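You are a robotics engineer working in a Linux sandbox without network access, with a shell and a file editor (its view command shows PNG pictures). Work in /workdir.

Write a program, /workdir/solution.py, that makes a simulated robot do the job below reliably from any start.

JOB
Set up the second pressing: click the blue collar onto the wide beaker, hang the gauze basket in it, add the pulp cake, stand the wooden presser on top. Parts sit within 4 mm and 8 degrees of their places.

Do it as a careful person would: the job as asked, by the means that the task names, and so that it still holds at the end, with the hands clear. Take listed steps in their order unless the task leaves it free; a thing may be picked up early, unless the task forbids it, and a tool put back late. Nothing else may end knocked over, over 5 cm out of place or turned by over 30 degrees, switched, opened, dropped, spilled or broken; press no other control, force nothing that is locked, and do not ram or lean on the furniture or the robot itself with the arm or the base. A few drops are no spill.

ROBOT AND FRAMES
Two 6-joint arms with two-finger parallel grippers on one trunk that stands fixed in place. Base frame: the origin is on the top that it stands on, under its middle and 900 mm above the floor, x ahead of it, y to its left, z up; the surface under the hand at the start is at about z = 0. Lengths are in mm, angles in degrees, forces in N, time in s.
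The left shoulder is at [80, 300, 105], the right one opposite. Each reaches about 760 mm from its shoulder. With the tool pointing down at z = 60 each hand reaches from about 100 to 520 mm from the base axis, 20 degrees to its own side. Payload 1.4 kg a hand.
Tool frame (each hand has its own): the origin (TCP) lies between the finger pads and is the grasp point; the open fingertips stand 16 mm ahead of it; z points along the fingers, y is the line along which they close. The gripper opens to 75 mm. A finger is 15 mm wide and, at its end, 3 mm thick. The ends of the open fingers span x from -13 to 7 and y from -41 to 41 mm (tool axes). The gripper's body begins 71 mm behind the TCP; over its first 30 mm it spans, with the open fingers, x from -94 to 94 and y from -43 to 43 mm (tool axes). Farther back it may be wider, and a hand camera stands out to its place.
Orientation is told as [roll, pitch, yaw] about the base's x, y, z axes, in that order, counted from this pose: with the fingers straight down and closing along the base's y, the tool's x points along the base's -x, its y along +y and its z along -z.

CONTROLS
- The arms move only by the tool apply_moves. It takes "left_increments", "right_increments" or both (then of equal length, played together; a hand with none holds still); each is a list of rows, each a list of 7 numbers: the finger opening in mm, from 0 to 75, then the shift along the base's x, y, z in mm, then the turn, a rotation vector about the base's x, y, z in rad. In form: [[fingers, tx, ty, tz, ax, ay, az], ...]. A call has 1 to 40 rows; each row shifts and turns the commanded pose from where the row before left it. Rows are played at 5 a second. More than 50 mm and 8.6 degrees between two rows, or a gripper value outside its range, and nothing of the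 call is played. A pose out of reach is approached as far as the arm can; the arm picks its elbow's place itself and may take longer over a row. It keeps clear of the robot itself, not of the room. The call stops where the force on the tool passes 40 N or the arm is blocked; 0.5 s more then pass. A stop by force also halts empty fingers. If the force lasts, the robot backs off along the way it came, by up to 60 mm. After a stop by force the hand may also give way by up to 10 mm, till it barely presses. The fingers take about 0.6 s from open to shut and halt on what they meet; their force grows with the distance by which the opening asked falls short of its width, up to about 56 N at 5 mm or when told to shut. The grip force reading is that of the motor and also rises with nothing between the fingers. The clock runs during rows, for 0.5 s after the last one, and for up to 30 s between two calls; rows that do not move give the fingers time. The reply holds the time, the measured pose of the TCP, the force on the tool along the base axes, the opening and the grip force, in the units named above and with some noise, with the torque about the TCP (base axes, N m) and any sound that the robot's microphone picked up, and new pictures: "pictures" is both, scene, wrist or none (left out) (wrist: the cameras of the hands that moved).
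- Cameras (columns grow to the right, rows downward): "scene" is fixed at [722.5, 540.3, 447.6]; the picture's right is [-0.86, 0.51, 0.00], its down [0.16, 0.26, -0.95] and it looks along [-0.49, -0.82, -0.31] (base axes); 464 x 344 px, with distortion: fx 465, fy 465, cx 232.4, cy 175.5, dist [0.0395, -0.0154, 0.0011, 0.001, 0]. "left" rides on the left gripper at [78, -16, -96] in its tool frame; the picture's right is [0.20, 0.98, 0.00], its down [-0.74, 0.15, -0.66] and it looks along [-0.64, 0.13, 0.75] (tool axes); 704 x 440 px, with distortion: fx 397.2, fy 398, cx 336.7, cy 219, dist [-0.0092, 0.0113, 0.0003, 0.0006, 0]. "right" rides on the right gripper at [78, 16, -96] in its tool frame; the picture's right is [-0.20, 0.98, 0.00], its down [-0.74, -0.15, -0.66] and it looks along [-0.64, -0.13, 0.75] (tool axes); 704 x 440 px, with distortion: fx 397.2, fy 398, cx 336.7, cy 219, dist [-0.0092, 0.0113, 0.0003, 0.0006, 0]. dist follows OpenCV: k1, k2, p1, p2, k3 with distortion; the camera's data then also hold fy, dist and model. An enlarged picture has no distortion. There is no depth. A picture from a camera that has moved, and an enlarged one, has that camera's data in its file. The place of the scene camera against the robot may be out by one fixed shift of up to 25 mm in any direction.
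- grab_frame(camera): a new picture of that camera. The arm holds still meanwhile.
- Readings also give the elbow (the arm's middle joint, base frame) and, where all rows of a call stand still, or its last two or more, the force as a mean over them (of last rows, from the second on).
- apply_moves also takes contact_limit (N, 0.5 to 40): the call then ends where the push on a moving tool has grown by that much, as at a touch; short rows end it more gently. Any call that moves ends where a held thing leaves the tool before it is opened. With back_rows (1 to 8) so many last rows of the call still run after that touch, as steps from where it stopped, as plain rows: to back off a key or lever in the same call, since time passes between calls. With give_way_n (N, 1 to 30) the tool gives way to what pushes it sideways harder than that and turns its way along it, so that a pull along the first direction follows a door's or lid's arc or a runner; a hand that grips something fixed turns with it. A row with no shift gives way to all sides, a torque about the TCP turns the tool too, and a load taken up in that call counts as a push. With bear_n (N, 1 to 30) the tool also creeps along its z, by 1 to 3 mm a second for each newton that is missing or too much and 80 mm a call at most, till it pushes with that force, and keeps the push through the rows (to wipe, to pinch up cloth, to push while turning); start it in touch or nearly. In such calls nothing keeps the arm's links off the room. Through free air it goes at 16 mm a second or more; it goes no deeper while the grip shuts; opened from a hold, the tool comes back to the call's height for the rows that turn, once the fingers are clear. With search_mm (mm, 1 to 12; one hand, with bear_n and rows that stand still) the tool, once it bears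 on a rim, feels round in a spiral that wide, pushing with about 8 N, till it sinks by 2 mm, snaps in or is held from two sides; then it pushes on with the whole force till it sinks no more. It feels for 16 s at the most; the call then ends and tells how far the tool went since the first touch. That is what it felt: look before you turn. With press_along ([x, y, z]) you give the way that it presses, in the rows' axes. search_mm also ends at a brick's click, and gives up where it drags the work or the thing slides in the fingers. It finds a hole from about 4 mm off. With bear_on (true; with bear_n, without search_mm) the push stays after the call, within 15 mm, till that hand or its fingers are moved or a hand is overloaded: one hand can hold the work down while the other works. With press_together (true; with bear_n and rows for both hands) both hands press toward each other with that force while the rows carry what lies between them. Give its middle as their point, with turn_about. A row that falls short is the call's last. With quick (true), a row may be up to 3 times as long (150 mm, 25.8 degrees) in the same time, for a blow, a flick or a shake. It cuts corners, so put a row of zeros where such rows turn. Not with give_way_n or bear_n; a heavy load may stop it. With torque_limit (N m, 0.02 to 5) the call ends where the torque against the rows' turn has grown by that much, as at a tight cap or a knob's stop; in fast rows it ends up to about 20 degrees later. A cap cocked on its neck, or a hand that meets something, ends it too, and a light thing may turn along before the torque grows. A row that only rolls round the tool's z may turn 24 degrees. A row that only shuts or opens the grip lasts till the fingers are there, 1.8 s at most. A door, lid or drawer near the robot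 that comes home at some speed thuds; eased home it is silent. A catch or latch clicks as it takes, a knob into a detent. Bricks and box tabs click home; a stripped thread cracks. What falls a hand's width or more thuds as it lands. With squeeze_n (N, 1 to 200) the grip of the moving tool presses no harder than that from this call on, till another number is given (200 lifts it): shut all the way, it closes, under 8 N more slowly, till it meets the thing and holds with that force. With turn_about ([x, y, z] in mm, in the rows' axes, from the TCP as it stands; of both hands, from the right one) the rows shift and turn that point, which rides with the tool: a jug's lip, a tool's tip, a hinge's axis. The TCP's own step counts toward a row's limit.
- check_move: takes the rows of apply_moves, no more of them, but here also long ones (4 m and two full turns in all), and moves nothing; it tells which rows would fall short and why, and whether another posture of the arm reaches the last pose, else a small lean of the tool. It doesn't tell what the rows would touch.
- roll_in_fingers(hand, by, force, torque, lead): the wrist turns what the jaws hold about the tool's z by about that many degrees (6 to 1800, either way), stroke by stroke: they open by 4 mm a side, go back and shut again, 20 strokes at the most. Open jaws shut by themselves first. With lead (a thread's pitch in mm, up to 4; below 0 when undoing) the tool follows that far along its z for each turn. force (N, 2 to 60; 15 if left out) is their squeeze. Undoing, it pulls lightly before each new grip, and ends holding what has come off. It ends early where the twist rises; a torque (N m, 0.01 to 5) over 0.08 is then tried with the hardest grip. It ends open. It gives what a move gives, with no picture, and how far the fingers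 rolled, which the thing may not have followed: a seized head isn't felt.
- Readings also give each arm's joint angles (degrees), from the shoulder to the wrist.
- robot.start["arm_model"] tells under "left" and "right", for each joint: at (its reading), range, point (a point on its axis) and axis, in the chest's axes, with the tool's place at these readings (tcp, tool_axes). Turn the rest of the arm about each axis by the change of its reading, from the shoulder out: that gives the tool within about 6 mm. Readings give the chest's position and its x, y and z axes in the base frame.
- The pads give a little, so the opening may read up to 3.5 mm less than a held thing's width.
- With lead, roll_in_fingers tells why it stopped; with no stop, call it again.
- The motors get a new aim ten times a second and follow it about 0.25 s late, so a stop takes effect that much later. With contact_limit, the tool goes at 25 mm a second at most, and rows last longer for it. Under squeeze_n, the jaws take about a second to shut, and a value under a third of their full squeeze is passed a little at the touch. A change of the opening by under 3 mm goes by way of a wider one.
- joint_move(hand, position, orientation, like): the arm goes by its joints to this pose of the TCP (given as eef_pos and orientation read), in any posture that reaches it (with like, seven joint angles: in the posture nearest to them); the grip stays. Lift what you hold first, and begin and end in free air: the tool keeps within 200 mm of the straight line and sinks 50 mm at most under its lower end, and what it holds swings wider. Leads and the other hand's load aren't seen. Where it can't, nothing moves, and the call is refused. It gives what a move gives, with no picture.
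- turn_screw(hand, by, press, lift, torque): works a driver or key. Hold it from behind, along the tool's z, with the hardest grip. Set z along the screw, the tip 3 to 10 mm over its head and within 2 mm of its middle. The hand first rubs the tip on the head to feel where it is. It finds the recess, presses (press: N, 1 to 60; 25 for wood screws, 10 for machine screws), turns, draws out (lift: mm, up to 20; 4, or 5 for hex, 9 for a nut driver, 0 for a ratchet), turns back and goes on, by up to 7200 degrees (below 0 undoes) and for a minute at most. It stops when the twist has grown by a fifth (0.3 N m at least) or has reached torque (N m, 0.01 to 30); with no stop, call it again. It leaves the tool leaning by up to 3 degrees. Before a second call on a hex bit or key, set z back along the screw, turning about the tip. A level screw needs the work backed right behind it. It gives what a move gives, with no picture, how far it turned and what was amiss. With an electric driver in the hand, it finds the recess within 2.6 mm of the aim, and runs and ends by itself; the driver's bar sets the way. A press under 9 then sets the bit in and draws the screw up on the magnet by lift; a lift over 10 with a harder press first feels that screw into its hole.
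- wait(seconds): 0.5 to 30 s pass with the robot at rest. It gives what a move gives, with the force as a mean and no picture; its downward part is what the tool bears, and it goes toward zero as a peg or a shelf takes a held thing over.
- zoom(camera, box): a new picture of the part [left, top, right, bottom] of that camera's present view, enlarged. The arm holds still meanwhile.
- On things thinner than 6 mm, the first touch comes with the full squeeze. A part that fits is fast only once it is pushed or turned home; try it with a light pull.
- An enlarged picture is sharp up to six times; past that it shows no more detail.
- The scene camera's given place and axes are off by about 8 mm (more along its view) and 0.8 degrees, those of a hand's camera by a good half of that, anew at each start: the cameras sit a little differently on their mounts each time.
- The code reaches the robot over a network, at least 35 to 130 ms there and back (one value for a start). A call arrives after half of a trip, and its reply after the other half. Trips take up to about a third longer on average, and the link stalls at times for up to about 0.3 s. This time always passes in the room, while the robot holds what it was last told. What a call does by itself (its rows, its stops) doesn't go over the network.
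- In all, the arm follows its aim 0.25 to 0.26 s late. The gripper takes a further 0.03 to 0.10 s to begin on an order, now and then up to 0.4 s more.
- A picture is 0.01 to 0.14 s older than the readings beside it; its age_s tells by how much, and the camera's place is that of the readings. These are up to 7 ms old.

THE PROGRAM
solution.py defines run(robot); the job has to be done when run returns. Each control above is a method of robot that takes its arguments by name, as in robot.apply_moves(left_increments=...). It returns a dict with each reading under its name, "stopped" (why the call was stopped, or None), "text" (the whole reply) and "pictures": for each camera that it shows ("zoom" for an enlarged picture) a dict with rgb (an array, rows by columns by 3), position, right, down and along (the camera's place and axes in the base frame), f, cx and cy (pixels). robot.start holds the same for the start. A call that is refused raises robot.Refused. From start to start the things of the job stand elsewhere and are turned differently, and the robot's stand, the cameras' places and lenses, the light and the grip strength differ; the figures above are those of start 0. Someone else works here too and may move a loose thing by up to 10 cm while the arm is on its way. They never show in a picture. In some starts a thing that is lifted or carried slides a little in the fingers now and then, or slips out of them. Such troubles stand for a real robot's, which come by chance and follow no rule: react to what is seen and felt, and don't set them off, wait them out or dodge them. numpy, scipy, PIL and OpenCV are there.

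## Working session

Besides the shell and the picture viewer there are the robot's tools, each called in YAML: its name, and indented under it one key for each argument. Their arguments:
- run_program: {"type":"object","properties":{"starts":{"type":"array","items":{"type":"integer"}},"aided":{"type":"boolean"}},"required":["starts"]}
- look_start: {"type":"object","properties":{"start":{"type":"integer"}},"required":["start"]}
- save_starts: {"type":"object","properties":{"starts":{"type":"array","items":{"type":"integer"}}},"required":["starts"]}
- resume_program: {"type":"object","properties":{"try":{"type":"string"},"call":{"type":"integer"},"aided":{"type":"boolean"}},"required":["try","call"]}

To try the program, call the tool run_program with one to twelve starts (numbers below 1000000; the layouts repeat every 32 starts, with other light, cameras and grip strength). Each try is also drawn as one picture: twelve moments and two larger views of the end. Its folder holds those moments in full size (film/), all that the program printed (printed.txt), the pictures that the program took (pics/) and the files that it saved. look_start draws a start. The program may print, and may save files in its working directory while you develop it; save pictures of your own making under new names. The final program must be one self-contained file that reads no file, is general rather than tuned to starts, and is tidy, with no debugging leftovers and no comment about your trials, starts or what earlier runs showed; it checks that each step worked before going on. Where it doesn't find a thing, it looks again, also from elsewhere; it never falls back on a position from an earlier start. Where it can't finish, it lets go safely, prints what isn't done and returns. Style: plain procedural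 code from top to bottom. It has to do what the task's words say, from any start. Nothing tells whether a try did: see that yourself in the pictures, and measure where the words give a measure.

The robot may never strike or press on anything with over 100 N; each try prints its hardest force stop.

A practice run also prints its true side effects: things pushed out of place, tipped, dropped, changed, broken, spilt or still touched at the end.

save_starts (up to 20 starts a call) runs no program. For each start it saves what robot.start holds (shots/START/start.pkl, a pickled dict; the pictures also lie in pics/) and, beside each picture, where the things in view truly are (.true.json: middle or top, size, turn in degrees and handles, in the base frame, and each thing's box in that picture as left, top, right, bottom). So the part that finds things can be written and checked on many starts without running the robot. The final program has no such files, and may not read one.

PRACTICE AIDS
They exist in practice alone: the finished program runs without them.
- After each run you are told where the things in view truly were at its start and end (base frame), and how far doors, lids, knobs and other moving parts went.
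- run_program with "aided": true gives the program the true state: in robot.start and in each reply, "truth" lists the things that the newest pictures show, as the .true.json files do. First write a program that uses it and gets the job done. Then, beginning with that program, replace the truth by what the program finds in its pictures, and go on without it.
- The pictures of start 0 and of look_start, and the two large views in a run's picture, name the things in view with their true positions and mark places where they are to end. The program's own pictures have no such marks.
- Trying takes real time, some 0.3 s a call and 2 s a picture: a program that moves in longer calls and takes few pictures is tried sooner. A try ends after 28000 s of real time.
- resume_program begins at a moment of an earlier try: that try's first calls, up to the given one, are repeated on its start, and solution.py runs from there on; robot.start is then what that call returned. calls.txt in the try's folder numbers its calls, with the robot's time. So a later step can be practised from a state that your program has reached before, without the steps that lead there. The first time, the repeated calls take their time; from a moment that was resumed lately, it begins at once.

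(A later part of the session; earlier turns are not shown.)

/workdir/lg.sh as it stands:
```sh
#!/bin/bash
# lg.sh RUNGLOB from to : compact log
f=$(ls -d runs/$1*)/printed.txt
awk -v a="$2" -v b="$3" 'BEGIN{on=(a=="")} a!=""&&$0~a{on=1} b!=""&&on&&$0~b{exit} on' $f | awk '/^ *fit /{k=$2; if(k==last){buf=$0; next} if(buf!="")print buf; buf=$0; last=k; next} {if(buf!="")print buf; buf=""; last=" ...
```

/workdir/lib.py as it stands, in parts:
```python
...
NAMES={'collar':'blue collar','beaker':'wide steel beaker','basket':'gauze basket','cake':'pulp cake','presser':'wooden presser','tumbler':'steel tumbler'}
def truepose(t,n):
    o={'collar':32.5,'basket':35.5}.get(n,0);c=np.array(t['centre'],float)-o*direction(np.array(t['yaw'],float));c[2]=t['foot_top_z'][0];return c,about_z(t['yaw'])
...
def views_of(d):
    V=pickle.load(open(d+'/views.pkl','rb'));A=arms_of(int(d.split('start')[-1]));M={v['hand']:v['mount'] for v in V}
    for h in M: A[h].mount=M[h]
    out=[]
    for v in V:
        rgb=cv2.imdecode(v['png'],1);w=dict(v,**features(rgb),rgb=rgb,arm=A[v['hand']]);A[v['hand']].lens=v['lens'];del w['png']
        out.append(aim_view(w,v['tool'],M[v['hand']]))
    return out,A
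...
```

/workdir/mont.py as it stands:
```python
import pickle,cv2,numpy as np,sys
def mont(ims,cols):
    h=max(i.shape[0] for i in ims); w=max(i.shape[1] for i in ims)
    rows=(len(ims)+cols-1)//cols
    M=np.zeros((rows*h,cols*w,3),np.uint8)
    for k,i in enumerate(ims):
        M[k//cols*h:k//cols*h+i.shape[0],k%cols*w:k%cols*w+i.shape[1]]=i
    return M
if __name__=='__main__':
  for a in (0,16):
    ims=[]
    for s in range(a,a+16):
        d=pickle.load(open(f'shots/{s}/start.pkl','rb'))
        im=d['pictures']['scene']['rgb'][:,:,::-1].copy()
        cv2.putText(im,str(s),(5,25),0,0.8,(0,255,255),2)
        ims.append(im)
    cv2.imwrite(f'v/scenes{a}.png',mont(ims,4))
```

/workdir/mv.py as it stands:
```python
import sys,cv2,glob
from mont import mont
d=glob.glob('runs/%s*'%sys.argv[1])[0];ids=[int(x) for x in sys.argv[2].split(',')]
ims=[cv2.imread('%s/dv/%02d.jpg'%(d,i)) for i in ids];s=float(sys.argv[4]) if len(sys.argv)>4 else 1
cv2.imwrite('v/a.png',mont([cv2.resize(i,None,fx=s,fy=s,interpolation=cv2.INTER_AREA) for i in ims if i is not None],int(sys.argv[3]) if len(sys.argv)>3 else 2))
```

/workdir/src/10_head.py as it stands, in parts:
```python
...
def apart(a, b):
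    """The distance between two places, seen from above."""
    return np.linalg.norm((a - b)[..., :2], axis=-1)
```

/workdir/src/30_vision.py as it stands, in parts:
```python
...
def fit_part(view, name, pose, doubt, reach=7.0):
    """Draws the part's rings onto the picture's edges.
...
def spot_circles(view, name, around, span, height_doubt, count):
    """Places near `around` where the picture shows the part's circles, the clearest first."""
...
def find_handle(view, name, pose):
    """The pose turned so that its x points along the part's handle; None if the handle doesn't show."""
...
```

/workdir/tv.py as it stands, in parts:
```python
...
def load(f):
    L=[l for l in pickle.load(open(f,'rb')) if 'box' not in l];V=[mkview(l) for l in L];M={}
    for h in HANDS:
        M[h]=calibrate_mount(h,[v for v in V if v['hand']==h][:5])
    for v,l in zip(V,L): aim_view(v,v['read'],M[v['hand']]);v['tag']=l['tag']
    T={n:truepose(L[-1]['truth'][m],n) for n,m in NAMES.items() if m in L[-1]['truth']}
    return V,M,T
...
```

View /workdir/v/b.png

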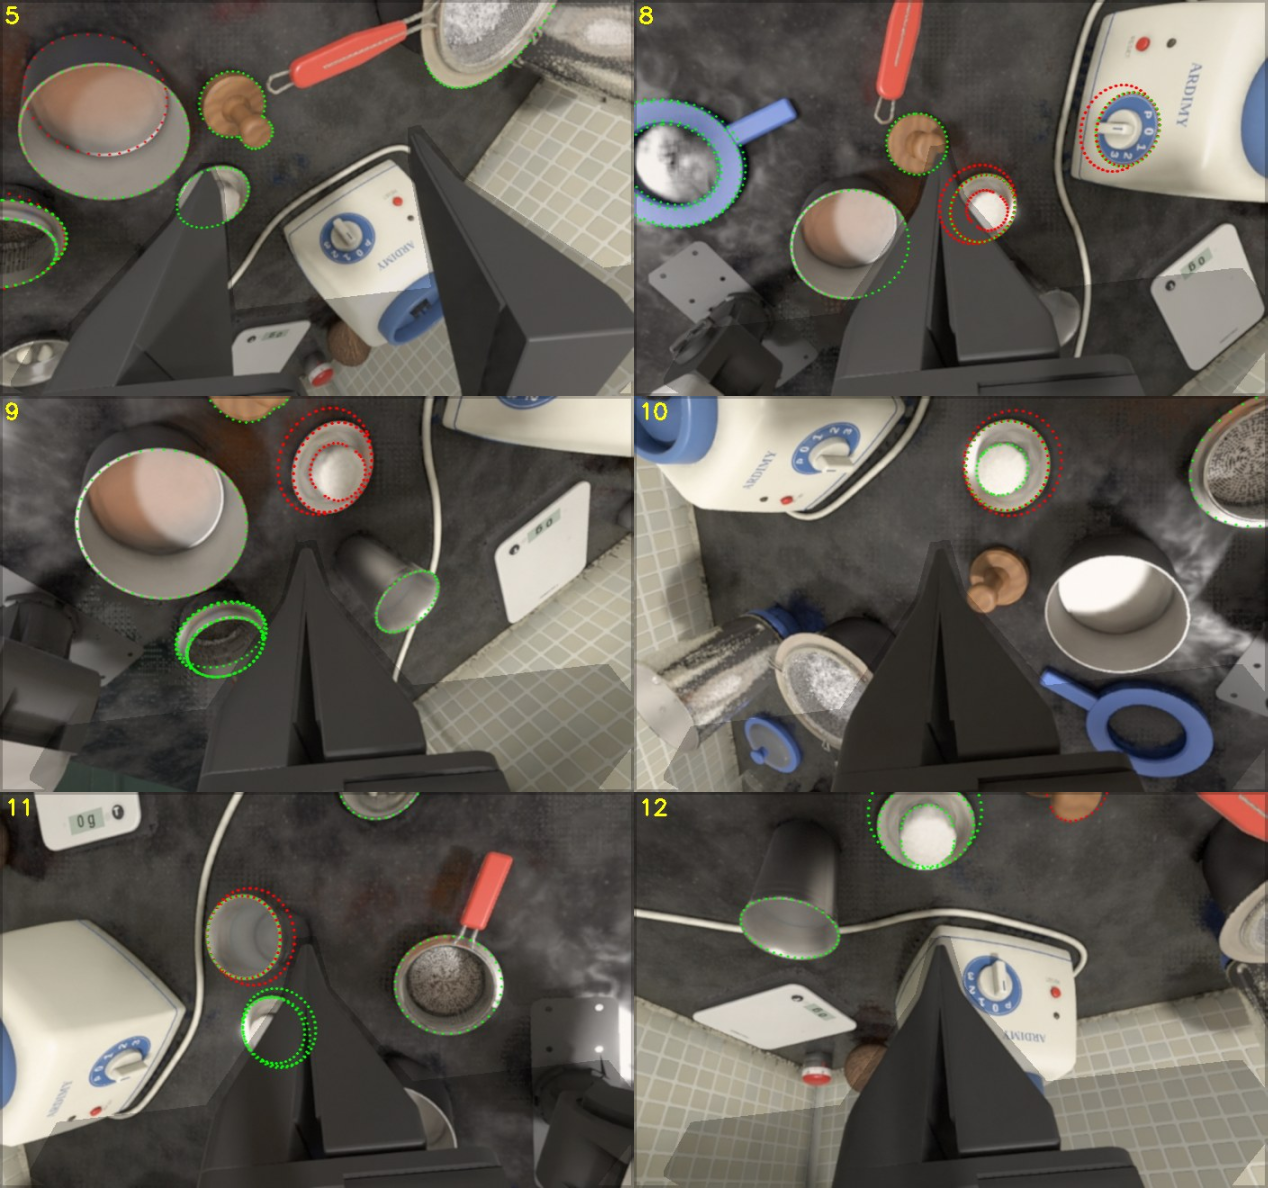

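View /workdir/v/a.png

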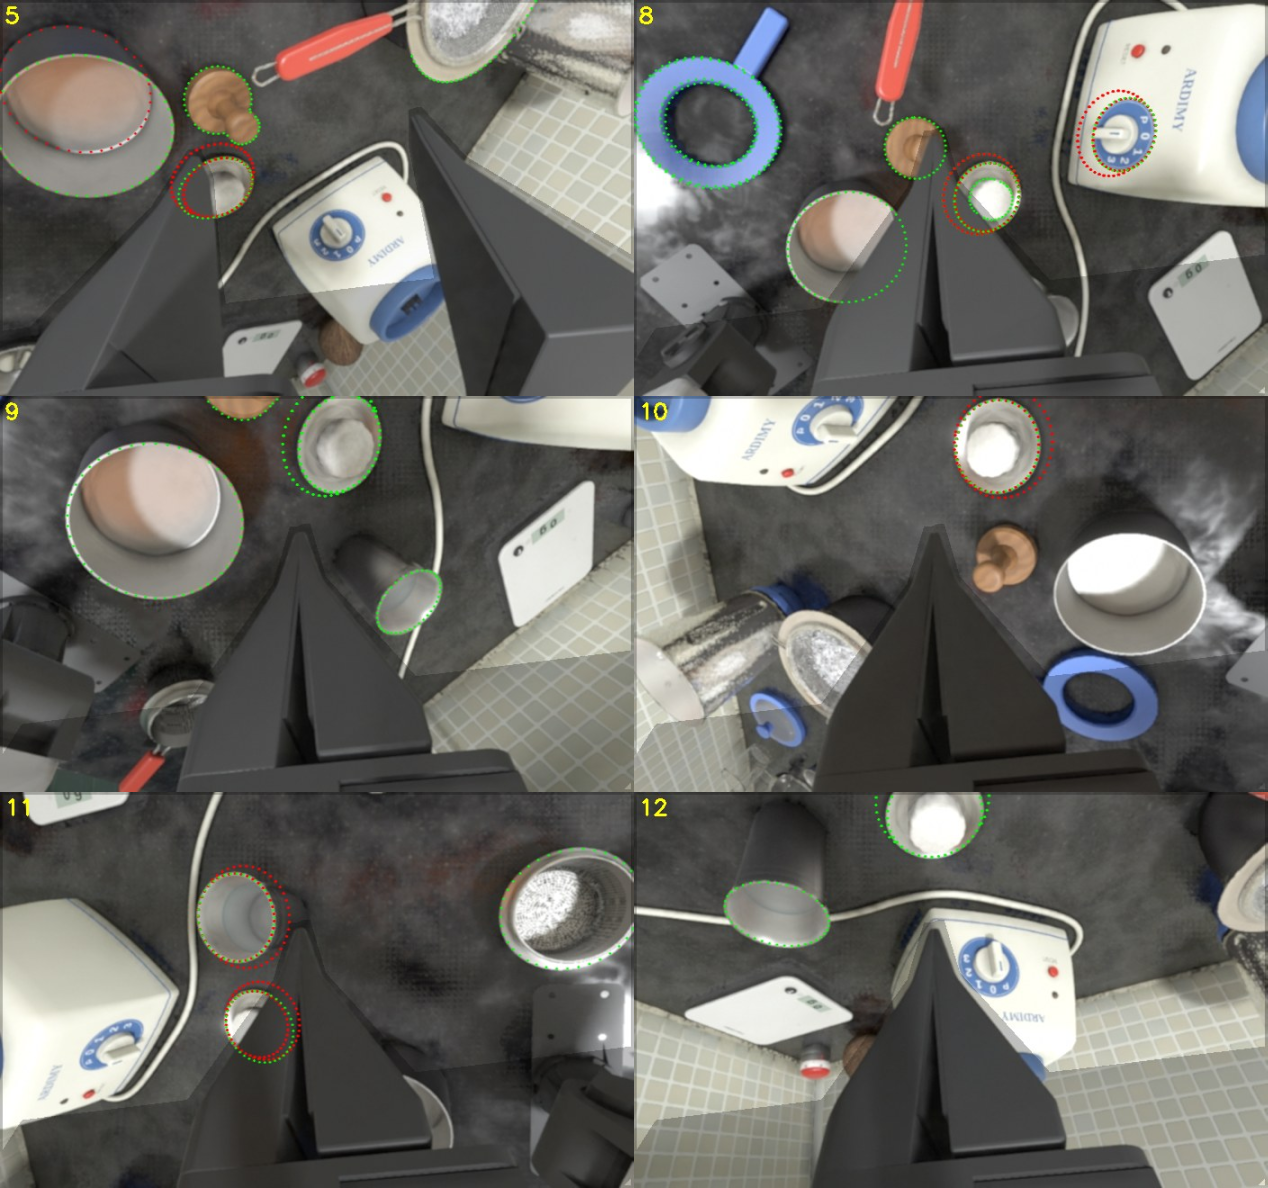

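```bash
cd /workdir && ./lg.sh 028_start139 "do_step cake" | cut -c1-170 | head -90
```

```text
> do_step cake t 379
 > plan_transfer cake t 383
 plan left cost 5.6 side 1.0 pitch 15.0 pick_yaw -105.0 put_yaw -45.0
 > pick t 384
 > sight basket t 384
 view 22 call 96 tcp [213.2 108.8 146.2] open 75.0 F [1.1, 1.1, 1.3] 0.3 cake [388. 56. 2.] t0
 fit basket seen 1.0 sup 0.8 [227.9 114.6 42.4] tilt [0.6 0.3] moved [2.1 -0.9 -2.6] err [0.5 -1.5 -2.6]
 > sight cake t 391
 view 23 call 98 tcp [428.9 109.6 148.6] open 75.0 F [-4.4, 1.9, -2.7] 0.1 cake [388. 56. 2.] t0
 fit cake seen 1.0 sup 0.71 [388. 54.9 5.3] tilt [0.2 0.1] moved [-0.6 -1.3 0.4] err [-0. -1.1 3.3]
 view 24 call 101 tcp [387.6 56.6 55. ] open 75.0 F [1.3, -0.5, 1.2] 0.1 cake [388. 56. 2.] t0
 fit cake seen 1.0 sup 0.76 [387.8 51.6 -0.7] tilt [-0. -0.1] moved [-0.2 -3.4 -0.7] err [-0.2 -4.4 -2.7]
 H 107 rel [158.6 -59.1 -34. ] t 215.7 z 39 inhand [4.2 -1.6 9.7] tilt 1 open 50.6
 H 108 rel [94.6 -35.1 -49. ] t 219.2 z 158 inhand [45.6 -77. 136.2] tilt 180 open 35.2
 STOPPED 108 stopped in row 11 (left hand): the held thing left the tool; the commanded pose is now the measured one [0.4, -1.2, 0.2]
 TEXT heard: thud
Trying the cake again: stopped in row 11 (left hand): the held thing left the tool; the commanded pose is now the measured one.
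 H 109 rel [94.6 -35.1 -49. ] t 220.6 z 158 inhand [46.7 -76.1 136.5] tilt 180 open 14.2
 H 110 rel [94.6 -35.1 -49. ] t 221.8 z 148 inhand [41.6 -69.5 129.3] tilt 180 open 0.1
 H 111 rel [94.6 -35.1 -49. ] t 224.6 z 48 inhand [17.4 -72.4 31. ] tilt 180 open 0.1
 H 112 rel [94.6 -35.1 -49. ] t 225.6 z 42 inhand [15.4 -71.1 25.8] tilt 180 open 0.1
 H 113 rel [94.6 -35.1 -49. ] t 226.6 z 38 inhand [14.9 -72.3 21.9] tilt 180 open 0.1
 H 114 rel [94.6 -35.1 -49. ] t 227.6 z 34 inhand [14.3 -72.1 17.7] tilt 180 open 0.1
 H 115 rel [94.6 -35.1 -49. ] t 228.7 z 28 inhand [11.8 -69.9 11.9] tilt 180 open 0.1
 H 116 rel [94.6 -35.1 -49. ] t 229.7 z 27 inhand [11.1 -73. 11. ] tilt 180 open 0.1
 H 117 rel [94.6 -35.1 -49. ] t 230.7 z 24 inhand [10.6 -71.7 7.6] tilt 180 open 0.1
 relax [-3.4 -3.9 1.9] F [3.3, -1.5, 1.6]
 H 118 rel [94.6 -35.1 -49. ] t 231.7 z 24 inhand [10.6 -72. 7.6] tilt 180 open 0.1
 H 119 rel [94.6 -35.1 -49. ] t 233.1 z 24 inhand [11.3 -72.1 7.3] tilt 180 open 6.0
 > plan_transfer cake t 459
 plan left cost 5.7 side 1.0 pitch 15.0 pick_yaw -105.0 put_yaw -30.0
 > pick t 460
 > sight basket t 460
 view 25 call 124 tcp [217.5 114.3 149.6] open 75.1 F [-0.3, 0.4, 1.0] 0.1 cake [321. 81. 0.] t180
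 fit basket seen 1.0 sup 0.71 [228.9 114.5 42.7] tilt [-0.9 0.4] moved [2.4 0.3 -2.3] err [2.6 -1.6 -2.3]
 > sight cake t 468
 view 26 call 126 tcp [429.3 106.2 150.1] open 75.1 F [-5.4, 2.2, -3.1] 0.1 cake [321. 81. 0.] t180
 fit cake seen 0.68 sup 0.78 [323. 79.5 -0.4] tilt [0.1 -0.2] moved [1.5 0.8 -0.4] err [2. -1.5 -0.4]
 view 27 call 128 tcp [365.4 127.1 146.3] open 75.1 F [3.9, -2.8, 2.2] 0.1 cake [321. 81. 0.] t180
 fit cake seen 1.0 sup 0.61 [325.2 87.1 8.3] tilt [0.1 -0.1] moved [0.9 1.3 -0.7] err [4.2 6.1 8.3]
 view 28 call 130 tcp [311.4 140.3 188.9] open 75.1 F [2.1, -1.7, 2.6] 0.1 cake [321. 81. 0.] t180
 fit cake seen 1.0 sup 0.69 [320.9 81.8 1. ] tilt [-0.1 -0. ] moved [-1. 1.8 1. ] err [-0.1 0.8 1. ]
 view 29 call 132 tcp [317.8 130.5 210.1] open 75.1 F [-2.7, 1.0, -2.5] 0.1 cake [321. 81. 0.] t180
 fit cake seen 0.41 sup 0.81 [326.4 72.1 -12.8] tilt [0.1 0. ] moved [-1.5 0.9 0.2] err [5.4 -8.9 -12.8]
 < sight False
Trying the cake again: the cake isn't where it was.
 > find cake t 498
 > sight cake t 502
 view 30 call 135 tcp [351.1 46.9 153.3] open 75.1 F [-3.0, 4.7, -3.7] 0.1 cake [321. 81. 0.] t180
 view 31 call 137 tcp [358.5 138.4 143.6] open 75.1 F [4.3, -3.5, 2.0] 0.0 cake [321. 81. 0.] t180
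 fit cake seen 0.67 sup 0.8 [321.5 80.5 0.6] tilt [-0.3 -0.1] moved [-1.4 1.6 0.6] err [0.5 -0.5 0.6]
 view 32 call 139 tcp [301.2 87.4 168.8] open 75.1 F [4.1, -1.3, 2.0] 0.0 cake [321. 81. 0.] t180
 fit cake seen 1.0 sup 0.69 [320.9 79.8 1.6] tilt [0.1 0.1] moved [-1.5 -0.2 1.6] err [-0.1 -1.2 1.6]
 view 33 call 141 tcp [341.8 1.7 172.5] open 75.1 F [-2.1, 4.5, -1.7] 0.0 cake [321. 81. 0.] t180
 fit cake seen 0.49 sup 0.97 [325. 82.2 -4.6] tilt [-0.1 0.1] moved [-1.8 -1.5 0.7] err [4. 1.2 -4.6]
 > plan_transfer cake t 539
 plan right cost 35.8 side 1.0 pitch 30.0 pick_yaw 135.0 put_yaw 45.0
 > pick t 540
 > sight basket t 540
 view 34 call 144 tcp [214.9 118.5 148.3] open 74.8 F [-0.9, -4.0, -1.8] 0.0 cake [321. 81. 0.] t180
 fit basket seen 0.92 sup 0.98 [233.4 113.5 41.9] tilt [0.6 0.6] moved [-2.9 -2.1 1.6] err [7. -2.6 -3.1]
 > sight cake t 550
 MISS 145 [-0.7 -1. 2.3 -1.2 0.1 -0.4] F [-5.9, -3.3, -3.6]
 view 35 call 146 tcp [377.8 10.8 149. ] open 74.8 F [-4.7, -2.7, -3.0] 0.0 cake [321. 81. 0.] t180
 fit cake seen 1.0 sup 0.88 [323.1 79.2 -0.5] tilt [0. 0.4] moved [0.9 -2.3 -0.5] err [2.1 -1.8 -0.5]
 view 36 call 148 tcp [394.5 64.3 190.1] open 74.8 F [3.7, 4.3, 3.9] 0.0 cake [321. 81. 0.] t180
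 fit cake seen 0.86 sup 0.98 [324.2 77.1 -0.1] tilt [0.5 0.5] moved [-0.1 -0.6 -0.1] err [3.2 -3.9 -0.1]
 view 37 call 150 tcp [330.9 14.2 165.2] open 74.8 F [-0.9, -0.1, 1.1] 0.0 cake [321. 81. 0.] t180
 fit cake seen 0.69 sup 0.89 [322.7 79.8 0. ] tilt [-0. 0.2] moved [-0.2 -2.6 0. ] err [1.7 -1.2 0. ]
 REBASE [-2.1 0.8 -6.5]
 view 38 call 152 tcp [293.1 -81.3 181.1] open 74.8 F [3.0, 1.5, 1.6] 0.1 cake [321. 81. 0.] t180
 fit cake seen 1.0 sup 0.71 [319.1 74. 3.9] tilt [-0.1 0.1] moved [1.6 19.8 -1.3] err [-1.9 -7. 3.9]
 < sight False
Trying the cake again: the cake isn't where it was.
 > find cake t 584
 > sight cake t 589
 view 39 call 155 tcp [293.7 88.6 149.8] open 75.1 F [-2.2, 2.7, -2.1] 0.1 cake [321. 81. 0.] t180
 view 40 call 157 tcp [240.6 82.1 159.5] open 75.1 F [1.8, -2.8, 3.0] 0.0 cake [321. 81. 0.] t180
 view 41 call 159 tcp [324.8 188.4 143.2] open 75.1 F [-3.6, 1.4, -2.3] 0.0 cake [321. 81. 0.] t180
 fit cake seen 1.0 sup 0.65 [322.2 78.6 -2. ] tilt [-0.2 0.5] moved [-1.1 6.4 3.2] err [1.2 -2.4 -2. ]
 view 42 call 161 tcp [262.7 132.9 151.3] open 75.1 F [2.0, -2.0, 1.6] 0.1 cake [321. 81. 0.] t180
 < sight False
 view 43 call 164 tcp [139.6 79.7 272.3] open 0.0 F [1.7, 0.0, 2.3] 40.2 cake [321. 81. 0.] t180
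 view 44 call 166 tcp [318.1 86.1 303.3] open 0.0 F [-2.6, 0.5, -4.5] 41.0 cake [321. 81. 0.] t180
 view 45 call 168 tcp [308.5 216.4 297. ] open 0.0 F [1.7, -0.3, 1.4] 40.0 cake [321. 81. 0.] t180
 view 46 call 170 tcp [285.4 269.3 233.8] open 0.0 F [1.2, -0.2, 1.2] 40.9 cake [321. 81. 0.] t180
 MISS 172 [0.4 1.2 -1.6 0.6 0.4 0.1] F [1.8, -0.2, 3.2]
 view 47 call 173 tcp [139.3 -78.4 270.1] open 0.1 F [2.6, 0.3, 2.0] 38.1 cake [321. 81. 0.] t180
 MISS 174 [-0.7 -1.6 1.1 0.1 0.2 -0.9] F [-2.6, 0.3, -2.6]
 view 48 call 175 tcp [322.9 -81.2 300.9] open 0.1 F [-1.6, 1.1, -1.3] 37.8 cake [321. 81. 0.] t180
```

```bash
cd /workdir && python3 mv.py 028_start139 24,26,27,28,31,32,35,36 2 0.8; grep -n "apply_moves" runs/028_start139/calls.txt | sed -n 105,112p | cut -c1-260
```

```text
116:116 211.2 s apply_moves
117:117 214.1 s apply_moves
118:118 215.7 s apply_moves
119:119 219.2 s apply_moves
120:120 220.6 s apply_moves
121:121 221.8 s apply_moves
122:122 224.6 s apply_moves
123:123 225.6 s apply_moves
```

View /workdir/v/a.png

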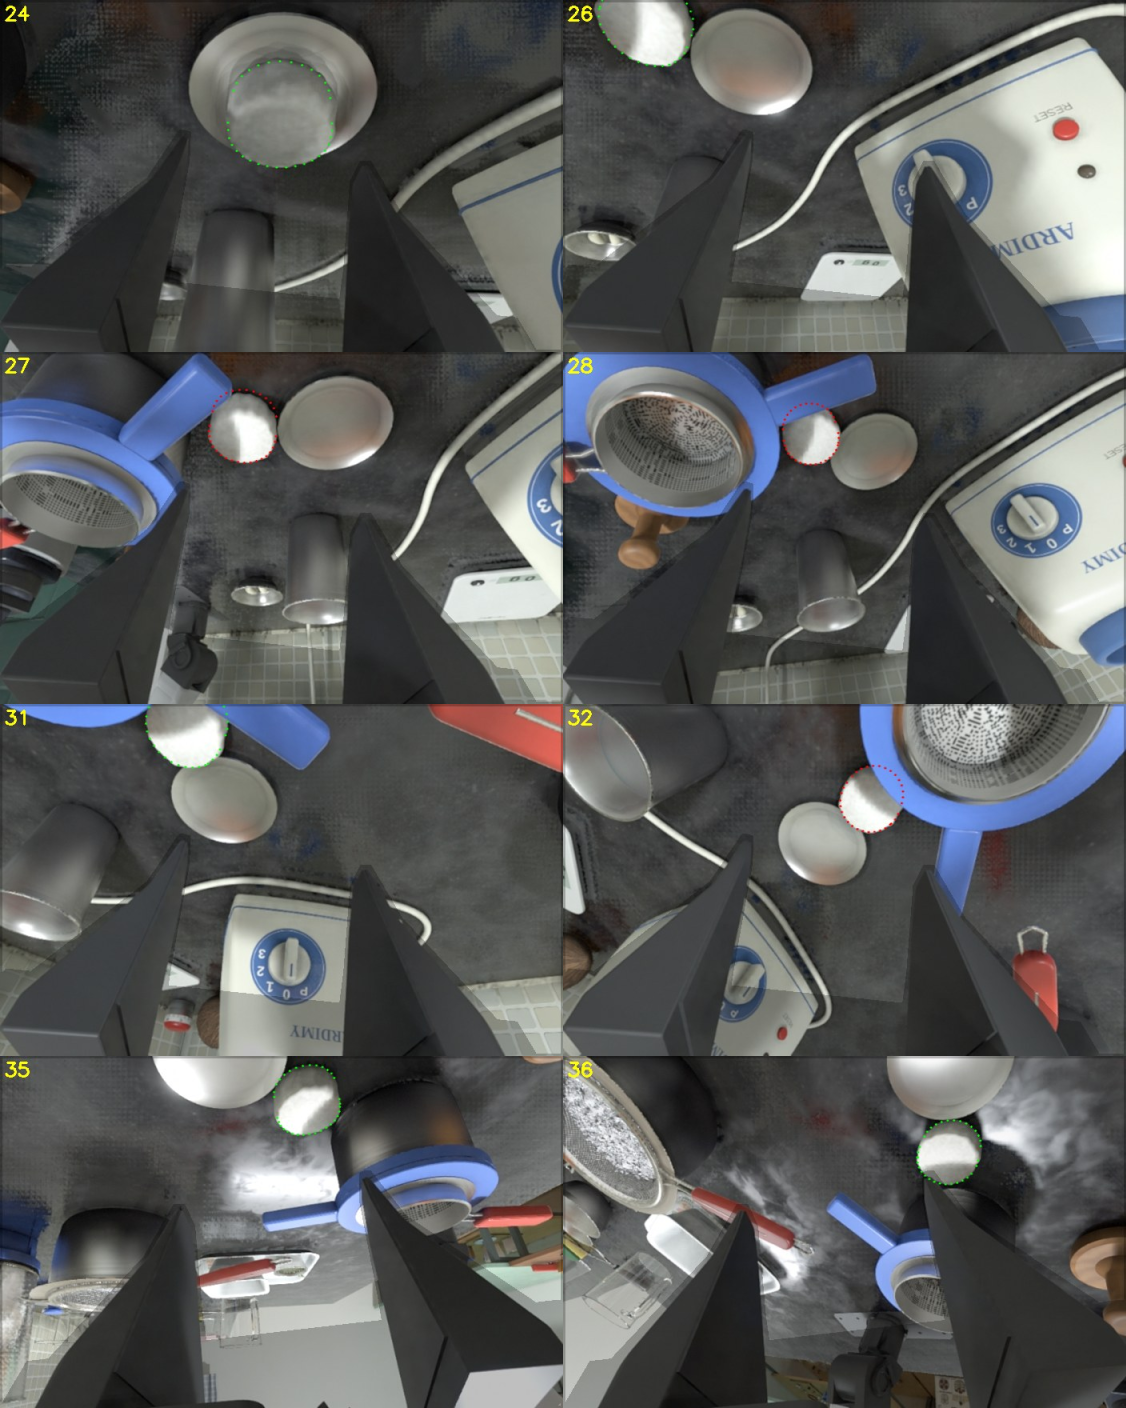

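```bash
cd /workdir && ./lg.sh 028_start152 "do_step cake" "nudge" | cut -c1-170 | head -40; echo ......; ./lg.sh 028_start158 "do_step collar" "do_step basket" | cut -c1-170 | head -32; echo .....;  ./lg.sh 028_start41 "do_step collar" "put" | cut -c1-170 | head -50; python3 mv.py 028_start152 $(./lg.sh 028_start152 "do_step cake" | grep -E "^ view" | head -8 | awk '{printf "%s%s",(NR>1?",":""),$2}') 2 0.8
```

```text
> do_step cake t 404
 > plan_transfer cake t 409
 plan right cost 149.9 side 1.0 pitch 22.0 pick_yaw 135.0 put_yaw 60.0
 > pick t 411
 > sight basket t 411
 view 23 call 106 tcp [206.3 69. 145.7] open 74.7 F [-0.8, -4.6, -2.4] 0.1 cake [99. -29. 0.] t0
 fit basket seen 0.89 sup 0.95 [229. 65.9 45.7] tilt [0.4 -0.2] moved [-0.9 -0.9 0.7] err [0.9 0.3 0.7]
 > sight cake t 421
 view 24 call 108 tcp [172.2 -15.6 161.3] open 74.7 F [1.9, 3.0, 2.1] 0.0 cake [99. -29. 0.] t0
 fit cake seen 1.0 sup 0.87 [98.9 -27.8 3.9] tilt [-0.2 0.3] moved [0.2 -0.6 -1.1] err [-0.1 1.2 3.9]
 view 25 call 111 tcp [100.3 -31.1 54.6] open 74.7 F [1.5, -0.4, 1.5] 0.1 cake [99. -29. 0.] t0
 fit cake seen 1.0 sup 0.83 [96.7 -25.1 2. ] tilt [0.2 -0.3] moved [-2.2 2.6 2. ] err [-2.3 3.9 2. ]
 H 117 rel [-131. -96.6 -32. ] t 238.5 z 44 inhand [5.4 2.2 13.4] tilt 0 open 51.2
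 H 118 rel [-112. -102.6 -49. ] t 241.0 z 48 inhand [-11. 8.8 42.1] tilt 0 open 31.7
 STOPPED 118 stopped in row 10 (right hand): the held thing left the tool; the commanded pose is now the measured one [1.3, -0.1, -0.1]
Trying the cake again: stopped in row 10 (right hand): the held thing left the tool; the commanded pose is now the measured one.
 H 119 rel [-112. -102.6 -49. ] t 242.5 z 48 inhand [-11.4 7.9 41.9] tilt 0 open 10.9
 H 120 rel [-112. -102.6 -49. ] t 245.1 z 145 inhand [24.8 7.7 132. ] tilt 0 open 0.0
 H 121 rel [-112. -102.6 -49. ] t 246.8 z 149 inhand [67.3 -7.6 119.9] tilt 0 open 0.0
 H 122 rel [-112. -102.6 -49. ] t 249.6 z 54 inhand [34.5 -6.5 29.9] tilt 0 open 0.0
 H 123 rel [-112. -102.6 -49. ] t 250.7 z 48 inhand [30. -9.4 25.1] tilt 0 open 0.0
 H 124 rel [-112. -102.6 -49. ] t 251.7 z 47 inhand [30.1 -9.7 24.6] tilt 0 open 0.0
 relax [3.5 1.5 -11.6] F [-1.2, -1.6, 5.8]
 H 125 rel [-111. -102.6 -49. ] t 252.7 z 47 inhand [30.2 -10.1 24.6] tilt 0 open 0.0
 H 126 rel [-111. -102.6 -49. ] t 254.2 z 47 inhand [31.2 -10.2 24.2] tilt 0 open 6.0
 > in_place cake t 486
 view 26 call 131 tcp [267.9 53.1 185.4] open 0.0 F [-2.4, -3.4, -2.5] 6.1 cake [125. -29. 0.] t0
 fit basket seen 1.0 sup 0.93 [229.1 66.8 45.9] tilt [0.3 -0.2] moved [0.1 0.8 0.9] err [1.1 1.2 0.9]
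 SEAT cake None true [-103. -94.6 -49. ] 0
 view 27 call 133 tcp [250.1 100.3 185.3] open 0.0 F [-1.9, -4.2, -2.8] 5.9 cake [125. -29. 0.] t0
 fit basket seen 1.0 sup 0.79 [229.3 66.6 46.2] tilt [0. -0.1] moved [0.2 -0.2 1.2] err [1.3 1. 1.2]
 SEAT cake [21.6 -4.7 -0.8 0. 0. ] true [-103. -94.6 -49. ] 0
 < in_place False
......
> do_step collar t 164
 > plan_transfer collar t 164
 plan right cost 4.9 side -1.0 pitch 15.0 pick_yaw 15.0 put_yaw 75.0
 > pick t 189
 > sight beaker t 189
 view 10 call 26 tcp [242. -152.5 158.8] open 45.7 F [0.2, -1.4, 1.5] 0.0 collar [179.6 94.6 0. ] t0
 fit beaker seen 0.95 sup 1.0 [227.9 -86.3 0.4] tilt [0.2 0.4] moved [-1.4 -0.1 0.4] err [-0.1 -1.3 0.4]
 > sight collar t 197
 view 11 call 28 tcp [144.6 108.6 152.6] open 45.7 F [-1.1, -4.8, -3.0] 0.1 collar [179.6 94.6 0. ] t0
 fit collar seen 0.93 sup 0.97 [175.2 96.5 5. ] tilt [1.2 -0.8] moved [1. -0.1 -0.7] err [-4.5 1.9 5. ]
 REBASE [1. -1.2 -3.8]
 view 12 call 31 tcp [190.7 46.2 49.9] open 45.7 F [0.0, 0.1, 1.7] 0.0 collar [179.6 94.6 0. ] t0
 fit collar seen 0.74 sup 0.78 [180.9 97. 1.3] tilt [0.6 -0. ] moved [1.4 0.7 1.3] err [1.3 2.4 1.3]
 H 37 rel [-48.4 174.6 -62. ] t 106.7 z 33 inhand [-29.2 49. 20.6] tilt 2 open 22.2
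 H 38 rel [-50.2 173. -70. ] t 108.9 z 114 inhand [-0.2 45.5 109.2] tilt 0 open 0.0
 STOPPED 38 stopped in row 9 (right hand): the held thing left the tool; the commanded pose is now the measured one [0.1, 1.3, 0.0]
Trying the collar again: stopped in row 9 (right hand): the held thing left the tool; the commanded pose is now the measured one.
 H 39 rel [-50.2 173. -70. ] t 110.3 z 113 inhand [4. 40.9 108.1] tilt 0 open 0.0
 > in_place collar t 238
 REBASE [5. 3.6 -7.3]
 view 13 call 42 tcp [167.5 115.4 282.2] open 0.0 F [0.8, 0.0, -1.7] 40.2 collar [177.8 88. 0. ] t0
 SEAT collar None true [-50.2 173. -70. ] 0
 view 14 call 44 tcp [215.7 109. 281.2] open 0.0 F [-1.1, -0.6, 1.7] 40.6 collar [177.8 88. 0. ] t0
 SEAT collar None true [-50.2 173. -70. ] 0
 < in_place False
 > find collar t 250
 > sight collar t 257
 MISS 46 [-1.4 0.1 -0.1 -0.5 -0.7 -1.6] F [0.2, -0.3, 2.0]
 view 15 call 47 tcp [100.6 110.2 146.3] open 0.0 F [1.6, 0.7, 1.4] 40.1 collar [177.8 88. 0. ] t0
 fit collar seen 0.97 sup 0.84 [179.6 89. 0.5] tilt [0.5 -0.4] moved [-0.5 0.5 0.5] err [1.9 1. 0.5]
 > plan_transfer collar t 271
 plan right cost 4.1 side -1.0 pitch 15.0 pick_yaw 15.0 put_yaw 60.0
.....
> do_step collar t 151
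 > plan_transfer collar t 151
```

View /workdir/v/a.png

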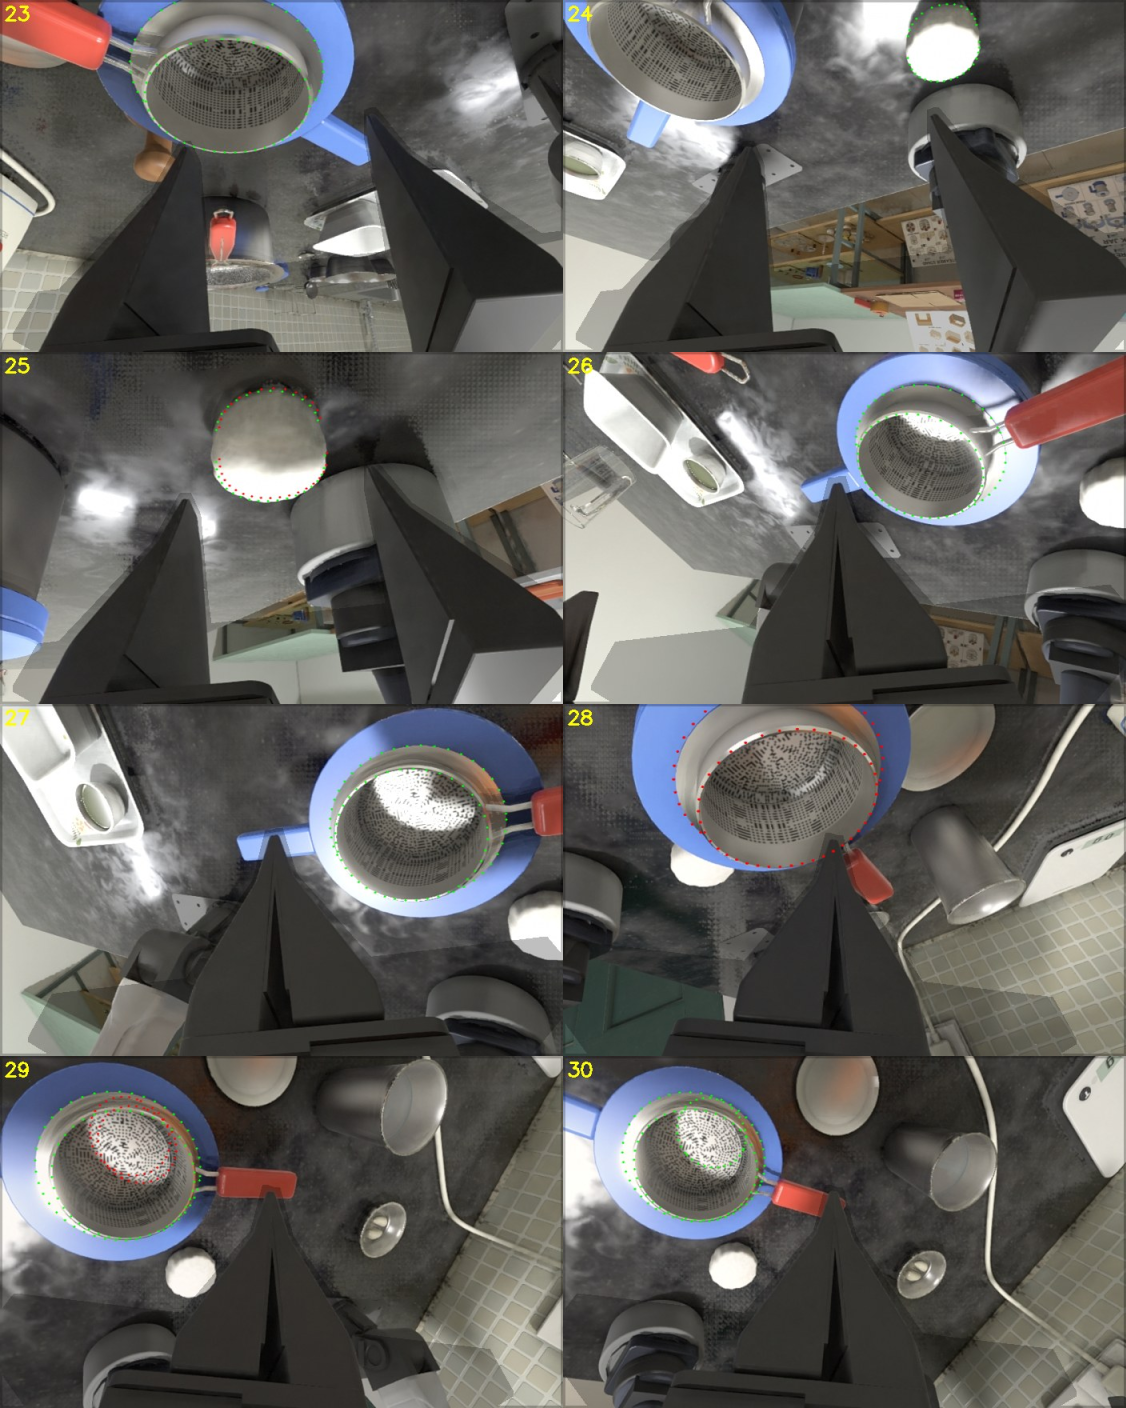

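```bash
cd /workdir && cat > k12.py <<'E'
from lib import *
for d,ids in (('runs/028_start146',(5,9,11)),('runs/028_start149',(9,11))):
    V,A=views_of(d)
    for v in V:
        if v['id'] in ids:
            tp=truepose(V[-1]['truth']['gauze basket'],'basket')
            pl=spot_circles(v,'basket',np.r_[v['camera'][0][:2],0],380,8,5)
            print(d,v['id'],'true',tp[0],'cam',v['camera'][0])
            for p in pl:
                if apart(p,tp[0])<50:
                    f=fit_part(v,'basket',(p,np.eye(3)),(8,3));print('   ',p,f['pose'][0],round(f['seen'],2),round(f['support'],2),find_handle(v,'basket',f['pose']) is not None)
print(A['right'].low,A['right'].high,A['left'].low,A['left'].high)
import json
for s in range(32):
    T={}
    for f in glob.glob('shots/%d/**/*.true.json'%s,recursive=True):
        j=json.load(open(f));j=j if isinstance(j,list) else j.get('things',j)
        for t in j: T[t['name']]=t
    print(s,*[f"{n} {truepose(T[NAMES[n]],n)[0][:2].round().astype(int)} {T[NAMES[n]]['yaw'] if n in('basket','collar') else ''}" for n in ('beaker','collar','basket','cake','presser') if NAMES[n] in T])
E
python3 k12.py
```

```text
runs/028_start146 5 true [ 171.9 -423.3    0. ] cam [ 176.3 -151.   349. ]
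    [ 173.3 -425.2    0. ] [ 172.1 -429.7   -4.7] 0.5 1.0 False
    [ 178.  -405.5    0. ] [ 179.6 -404.7    3.5] 0.55 0.55 False
runs/028_start146 9 true [ 171.9 -423.3    0. ] cam [ 290.9 -186.5  322. ]
    [ 165.  -434.5  -11. ] [ 169.9 -425.     1.6] 0.75 0.98 False
    [ 180.8 -398.1   10.2] [ 186.  -387.5   23. ] 0.88 0.51 False
runs/028_start146 11 true [ 171.9 -423.3    0. ] cam [ 188.  -472.5  399.6]
    [ 174.9 -428.7   25.3] [ 173.2 -428.    13.7] 1.0 0.52 True
runs/028_start149 9 true [  82.7 -466.6    0. ] cam [ 288.8 -200.9  322.8]
    [  94.7 -452.2    0. ] [  97.9 -447.9    3.9] 0.41 0.54 False
runs/028_start149 11 true [  82.7 -466.6    0. ] cam [ 190.9 -476.2  385.8]
    [  79.9 -473.8  -13.7] [  83.1 -475.1  -15.6] 1.0 0.54 False
    [ 107.9 -490.8  -28.5] [ 112.  -491.3  -25.4] 1.0 0.23 False
[-145.  -85.    5.  -85.    5. -115.] [170. 115. 172.  85. 175. 115.] [-145.  -85.    5.  -85.    5. -115.] [170. 115. 172.  85. 175. 115.]
0 beaker [ 228 -285]  basket [ 165 -429] -86.0 cake [ 378 -369]  presser [ 345 -255] 
1 beaker [228  15]  collar [244 230] -88.0 basket [ 184 -128] -84.0 cake [396 -77]  presser [345  45] 
2 beaker [228  15]  collar [196 233] -92.0 basket [ 202 -124] -93.0 cake [394 -64]  presser [345  45] 
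3 beaker [228  65]  collar [268 252] 165.0 basket [191 -84] -93.0 cake [361 -11]  presser [345  95] 
4 beaker [228 -35]  collar [241 128] 167.0 basket [ 216 -166] -98.0 cake [ 376 -122]  presser [345  -5] 
5 beaker [228  15]  collar [211 233] 8.0 basket [ 179 -128] -67.0 cake [374 -67]  presser [345  45] 
6 beaker [228  15]  collar [263 177] 79.0 basket [ 204 -148] -85.0 cake [353 -82]  presser [345  45] 
7 beaker [228  15]  collar [237 226] -12.0 basket [ 208 -140] -99.0 cake [355 -60]  presser [345  45] 
8 beaker [228  15]  collar [261 198] -164.0 basket [ 191 -141] -105.0 cake [372 -66]  presser [345  45] 
9 beaker [ 228 -185]  collar [137 -41] 93.0 basket [ 213 -319] -94.0 cake [ 383 -283]  presser [ 345 -155] 
10 beaker [228  15]  collar [207 184] 16.0 basket [ 170 -124] -98.0 cake [379 -52]  presser [345  45] 
11 beaker [228 115]  collar [218 298] 5.0 basket [ 198 -117] -178.0 cake [388  56]  presser [165  -6] 
12 beaker [175 -61]  collar [200 123] 171.0 basket [ 191 -211] -91.0 cake [ 367 -183]  presser [345 -55] 
13 beaker [163  11]  collar [261 234] -106.0 basket [ 185 -155] 166.0 cake [350 -67]  presser [345  45] 
14 beaker [228  15]  collar [266 225] -143.0 basket [ 191 -138] -103.0 cake [375 -50]  presser [345  45] 
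15 beaker [228  15]  collar [334 183] 180.0 basket [  90 -126] -39.0 cake [372 -74]  presser [345  45] 
16 beaker [228  65]  collar [260 284] -155.0 basket [ 189 -152] 109.0 cake [355 -18]  presser [345  95] 
17 beaker [228  65]  collar [238 232] 32.0 basket [196 -86] -89.0 cake [375 -23]  presser [345  95] 
18 beaker [ 228 -285]  collar [ 133 -129] -8.0 basket [ 172 -423] -113.0 cake [ 369 -373]  presser [ 345 -255] 
19 beaker [ 228 -285]  collar [143 -83] 18.0 basket [ 172 -510] 74.0 cake [ 384 -360]  presser [ 345 -255] 
20 beaker [228  15]  collar [190 222] -91.0 basket [ 211 -114] -85.0 cake [380 -75]  presser [345  45] 
21 beaker [ 228 -285]  collar [ 189 -119] 23.0 basket [  83 -467] -168.0 cake [ 388 -361]  presser [ 345 -255] 
22 beaker [180  54]  collar [235 316] 4.0 basket [ 177 -107] -177.0 cake [324  32]  presser [345 145] 
23 beaker [228 -85]  collar [178 132] -8.0 basket [ 178 -221] -71.0 cake [ 371 -170]  presser [345 -55] 
24 beaker [228  65]  collar [251 227] 83.0 basket [219 -70] -92.0 cake [ 99 -29]  presser [345  95] 
25 beaker [228  15]  collar [187 192] 1.0 basket [ 229 -201] 110.0 cake [392 -59]  presser [345  45] 
26 beaker [178 115]  collar [220 265] 88.0 basket [153 -10] -93.0 cake [303  39]  presser [295 145] 
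27 beaker [228  15]  collar [264 246] -90.0 basket [ 222 -140] -98.0 cake [388 -56]  presser [345  45] 
28 beaker [228 115]  collar [286 338] -166.0 basket [139 -97] 68.0 cake [381  33]  presser [345 145] 
29 beaker [153 -55]  collar [198 125] -171.0 basket [ 227 -214] -98.0 cake [ 373 -160]  presser [345 -55] 
30 beaker [228 -85]  basket [ 240 -245] -94.0 cake [ 364 -144]  presser [  71 -140] 
31 beaker [ 228 -185]  collar [143  32] 5.0 basket [ 219 -336] -101.0 cake [ 393 -274]  presser [ 345 -155] 
```

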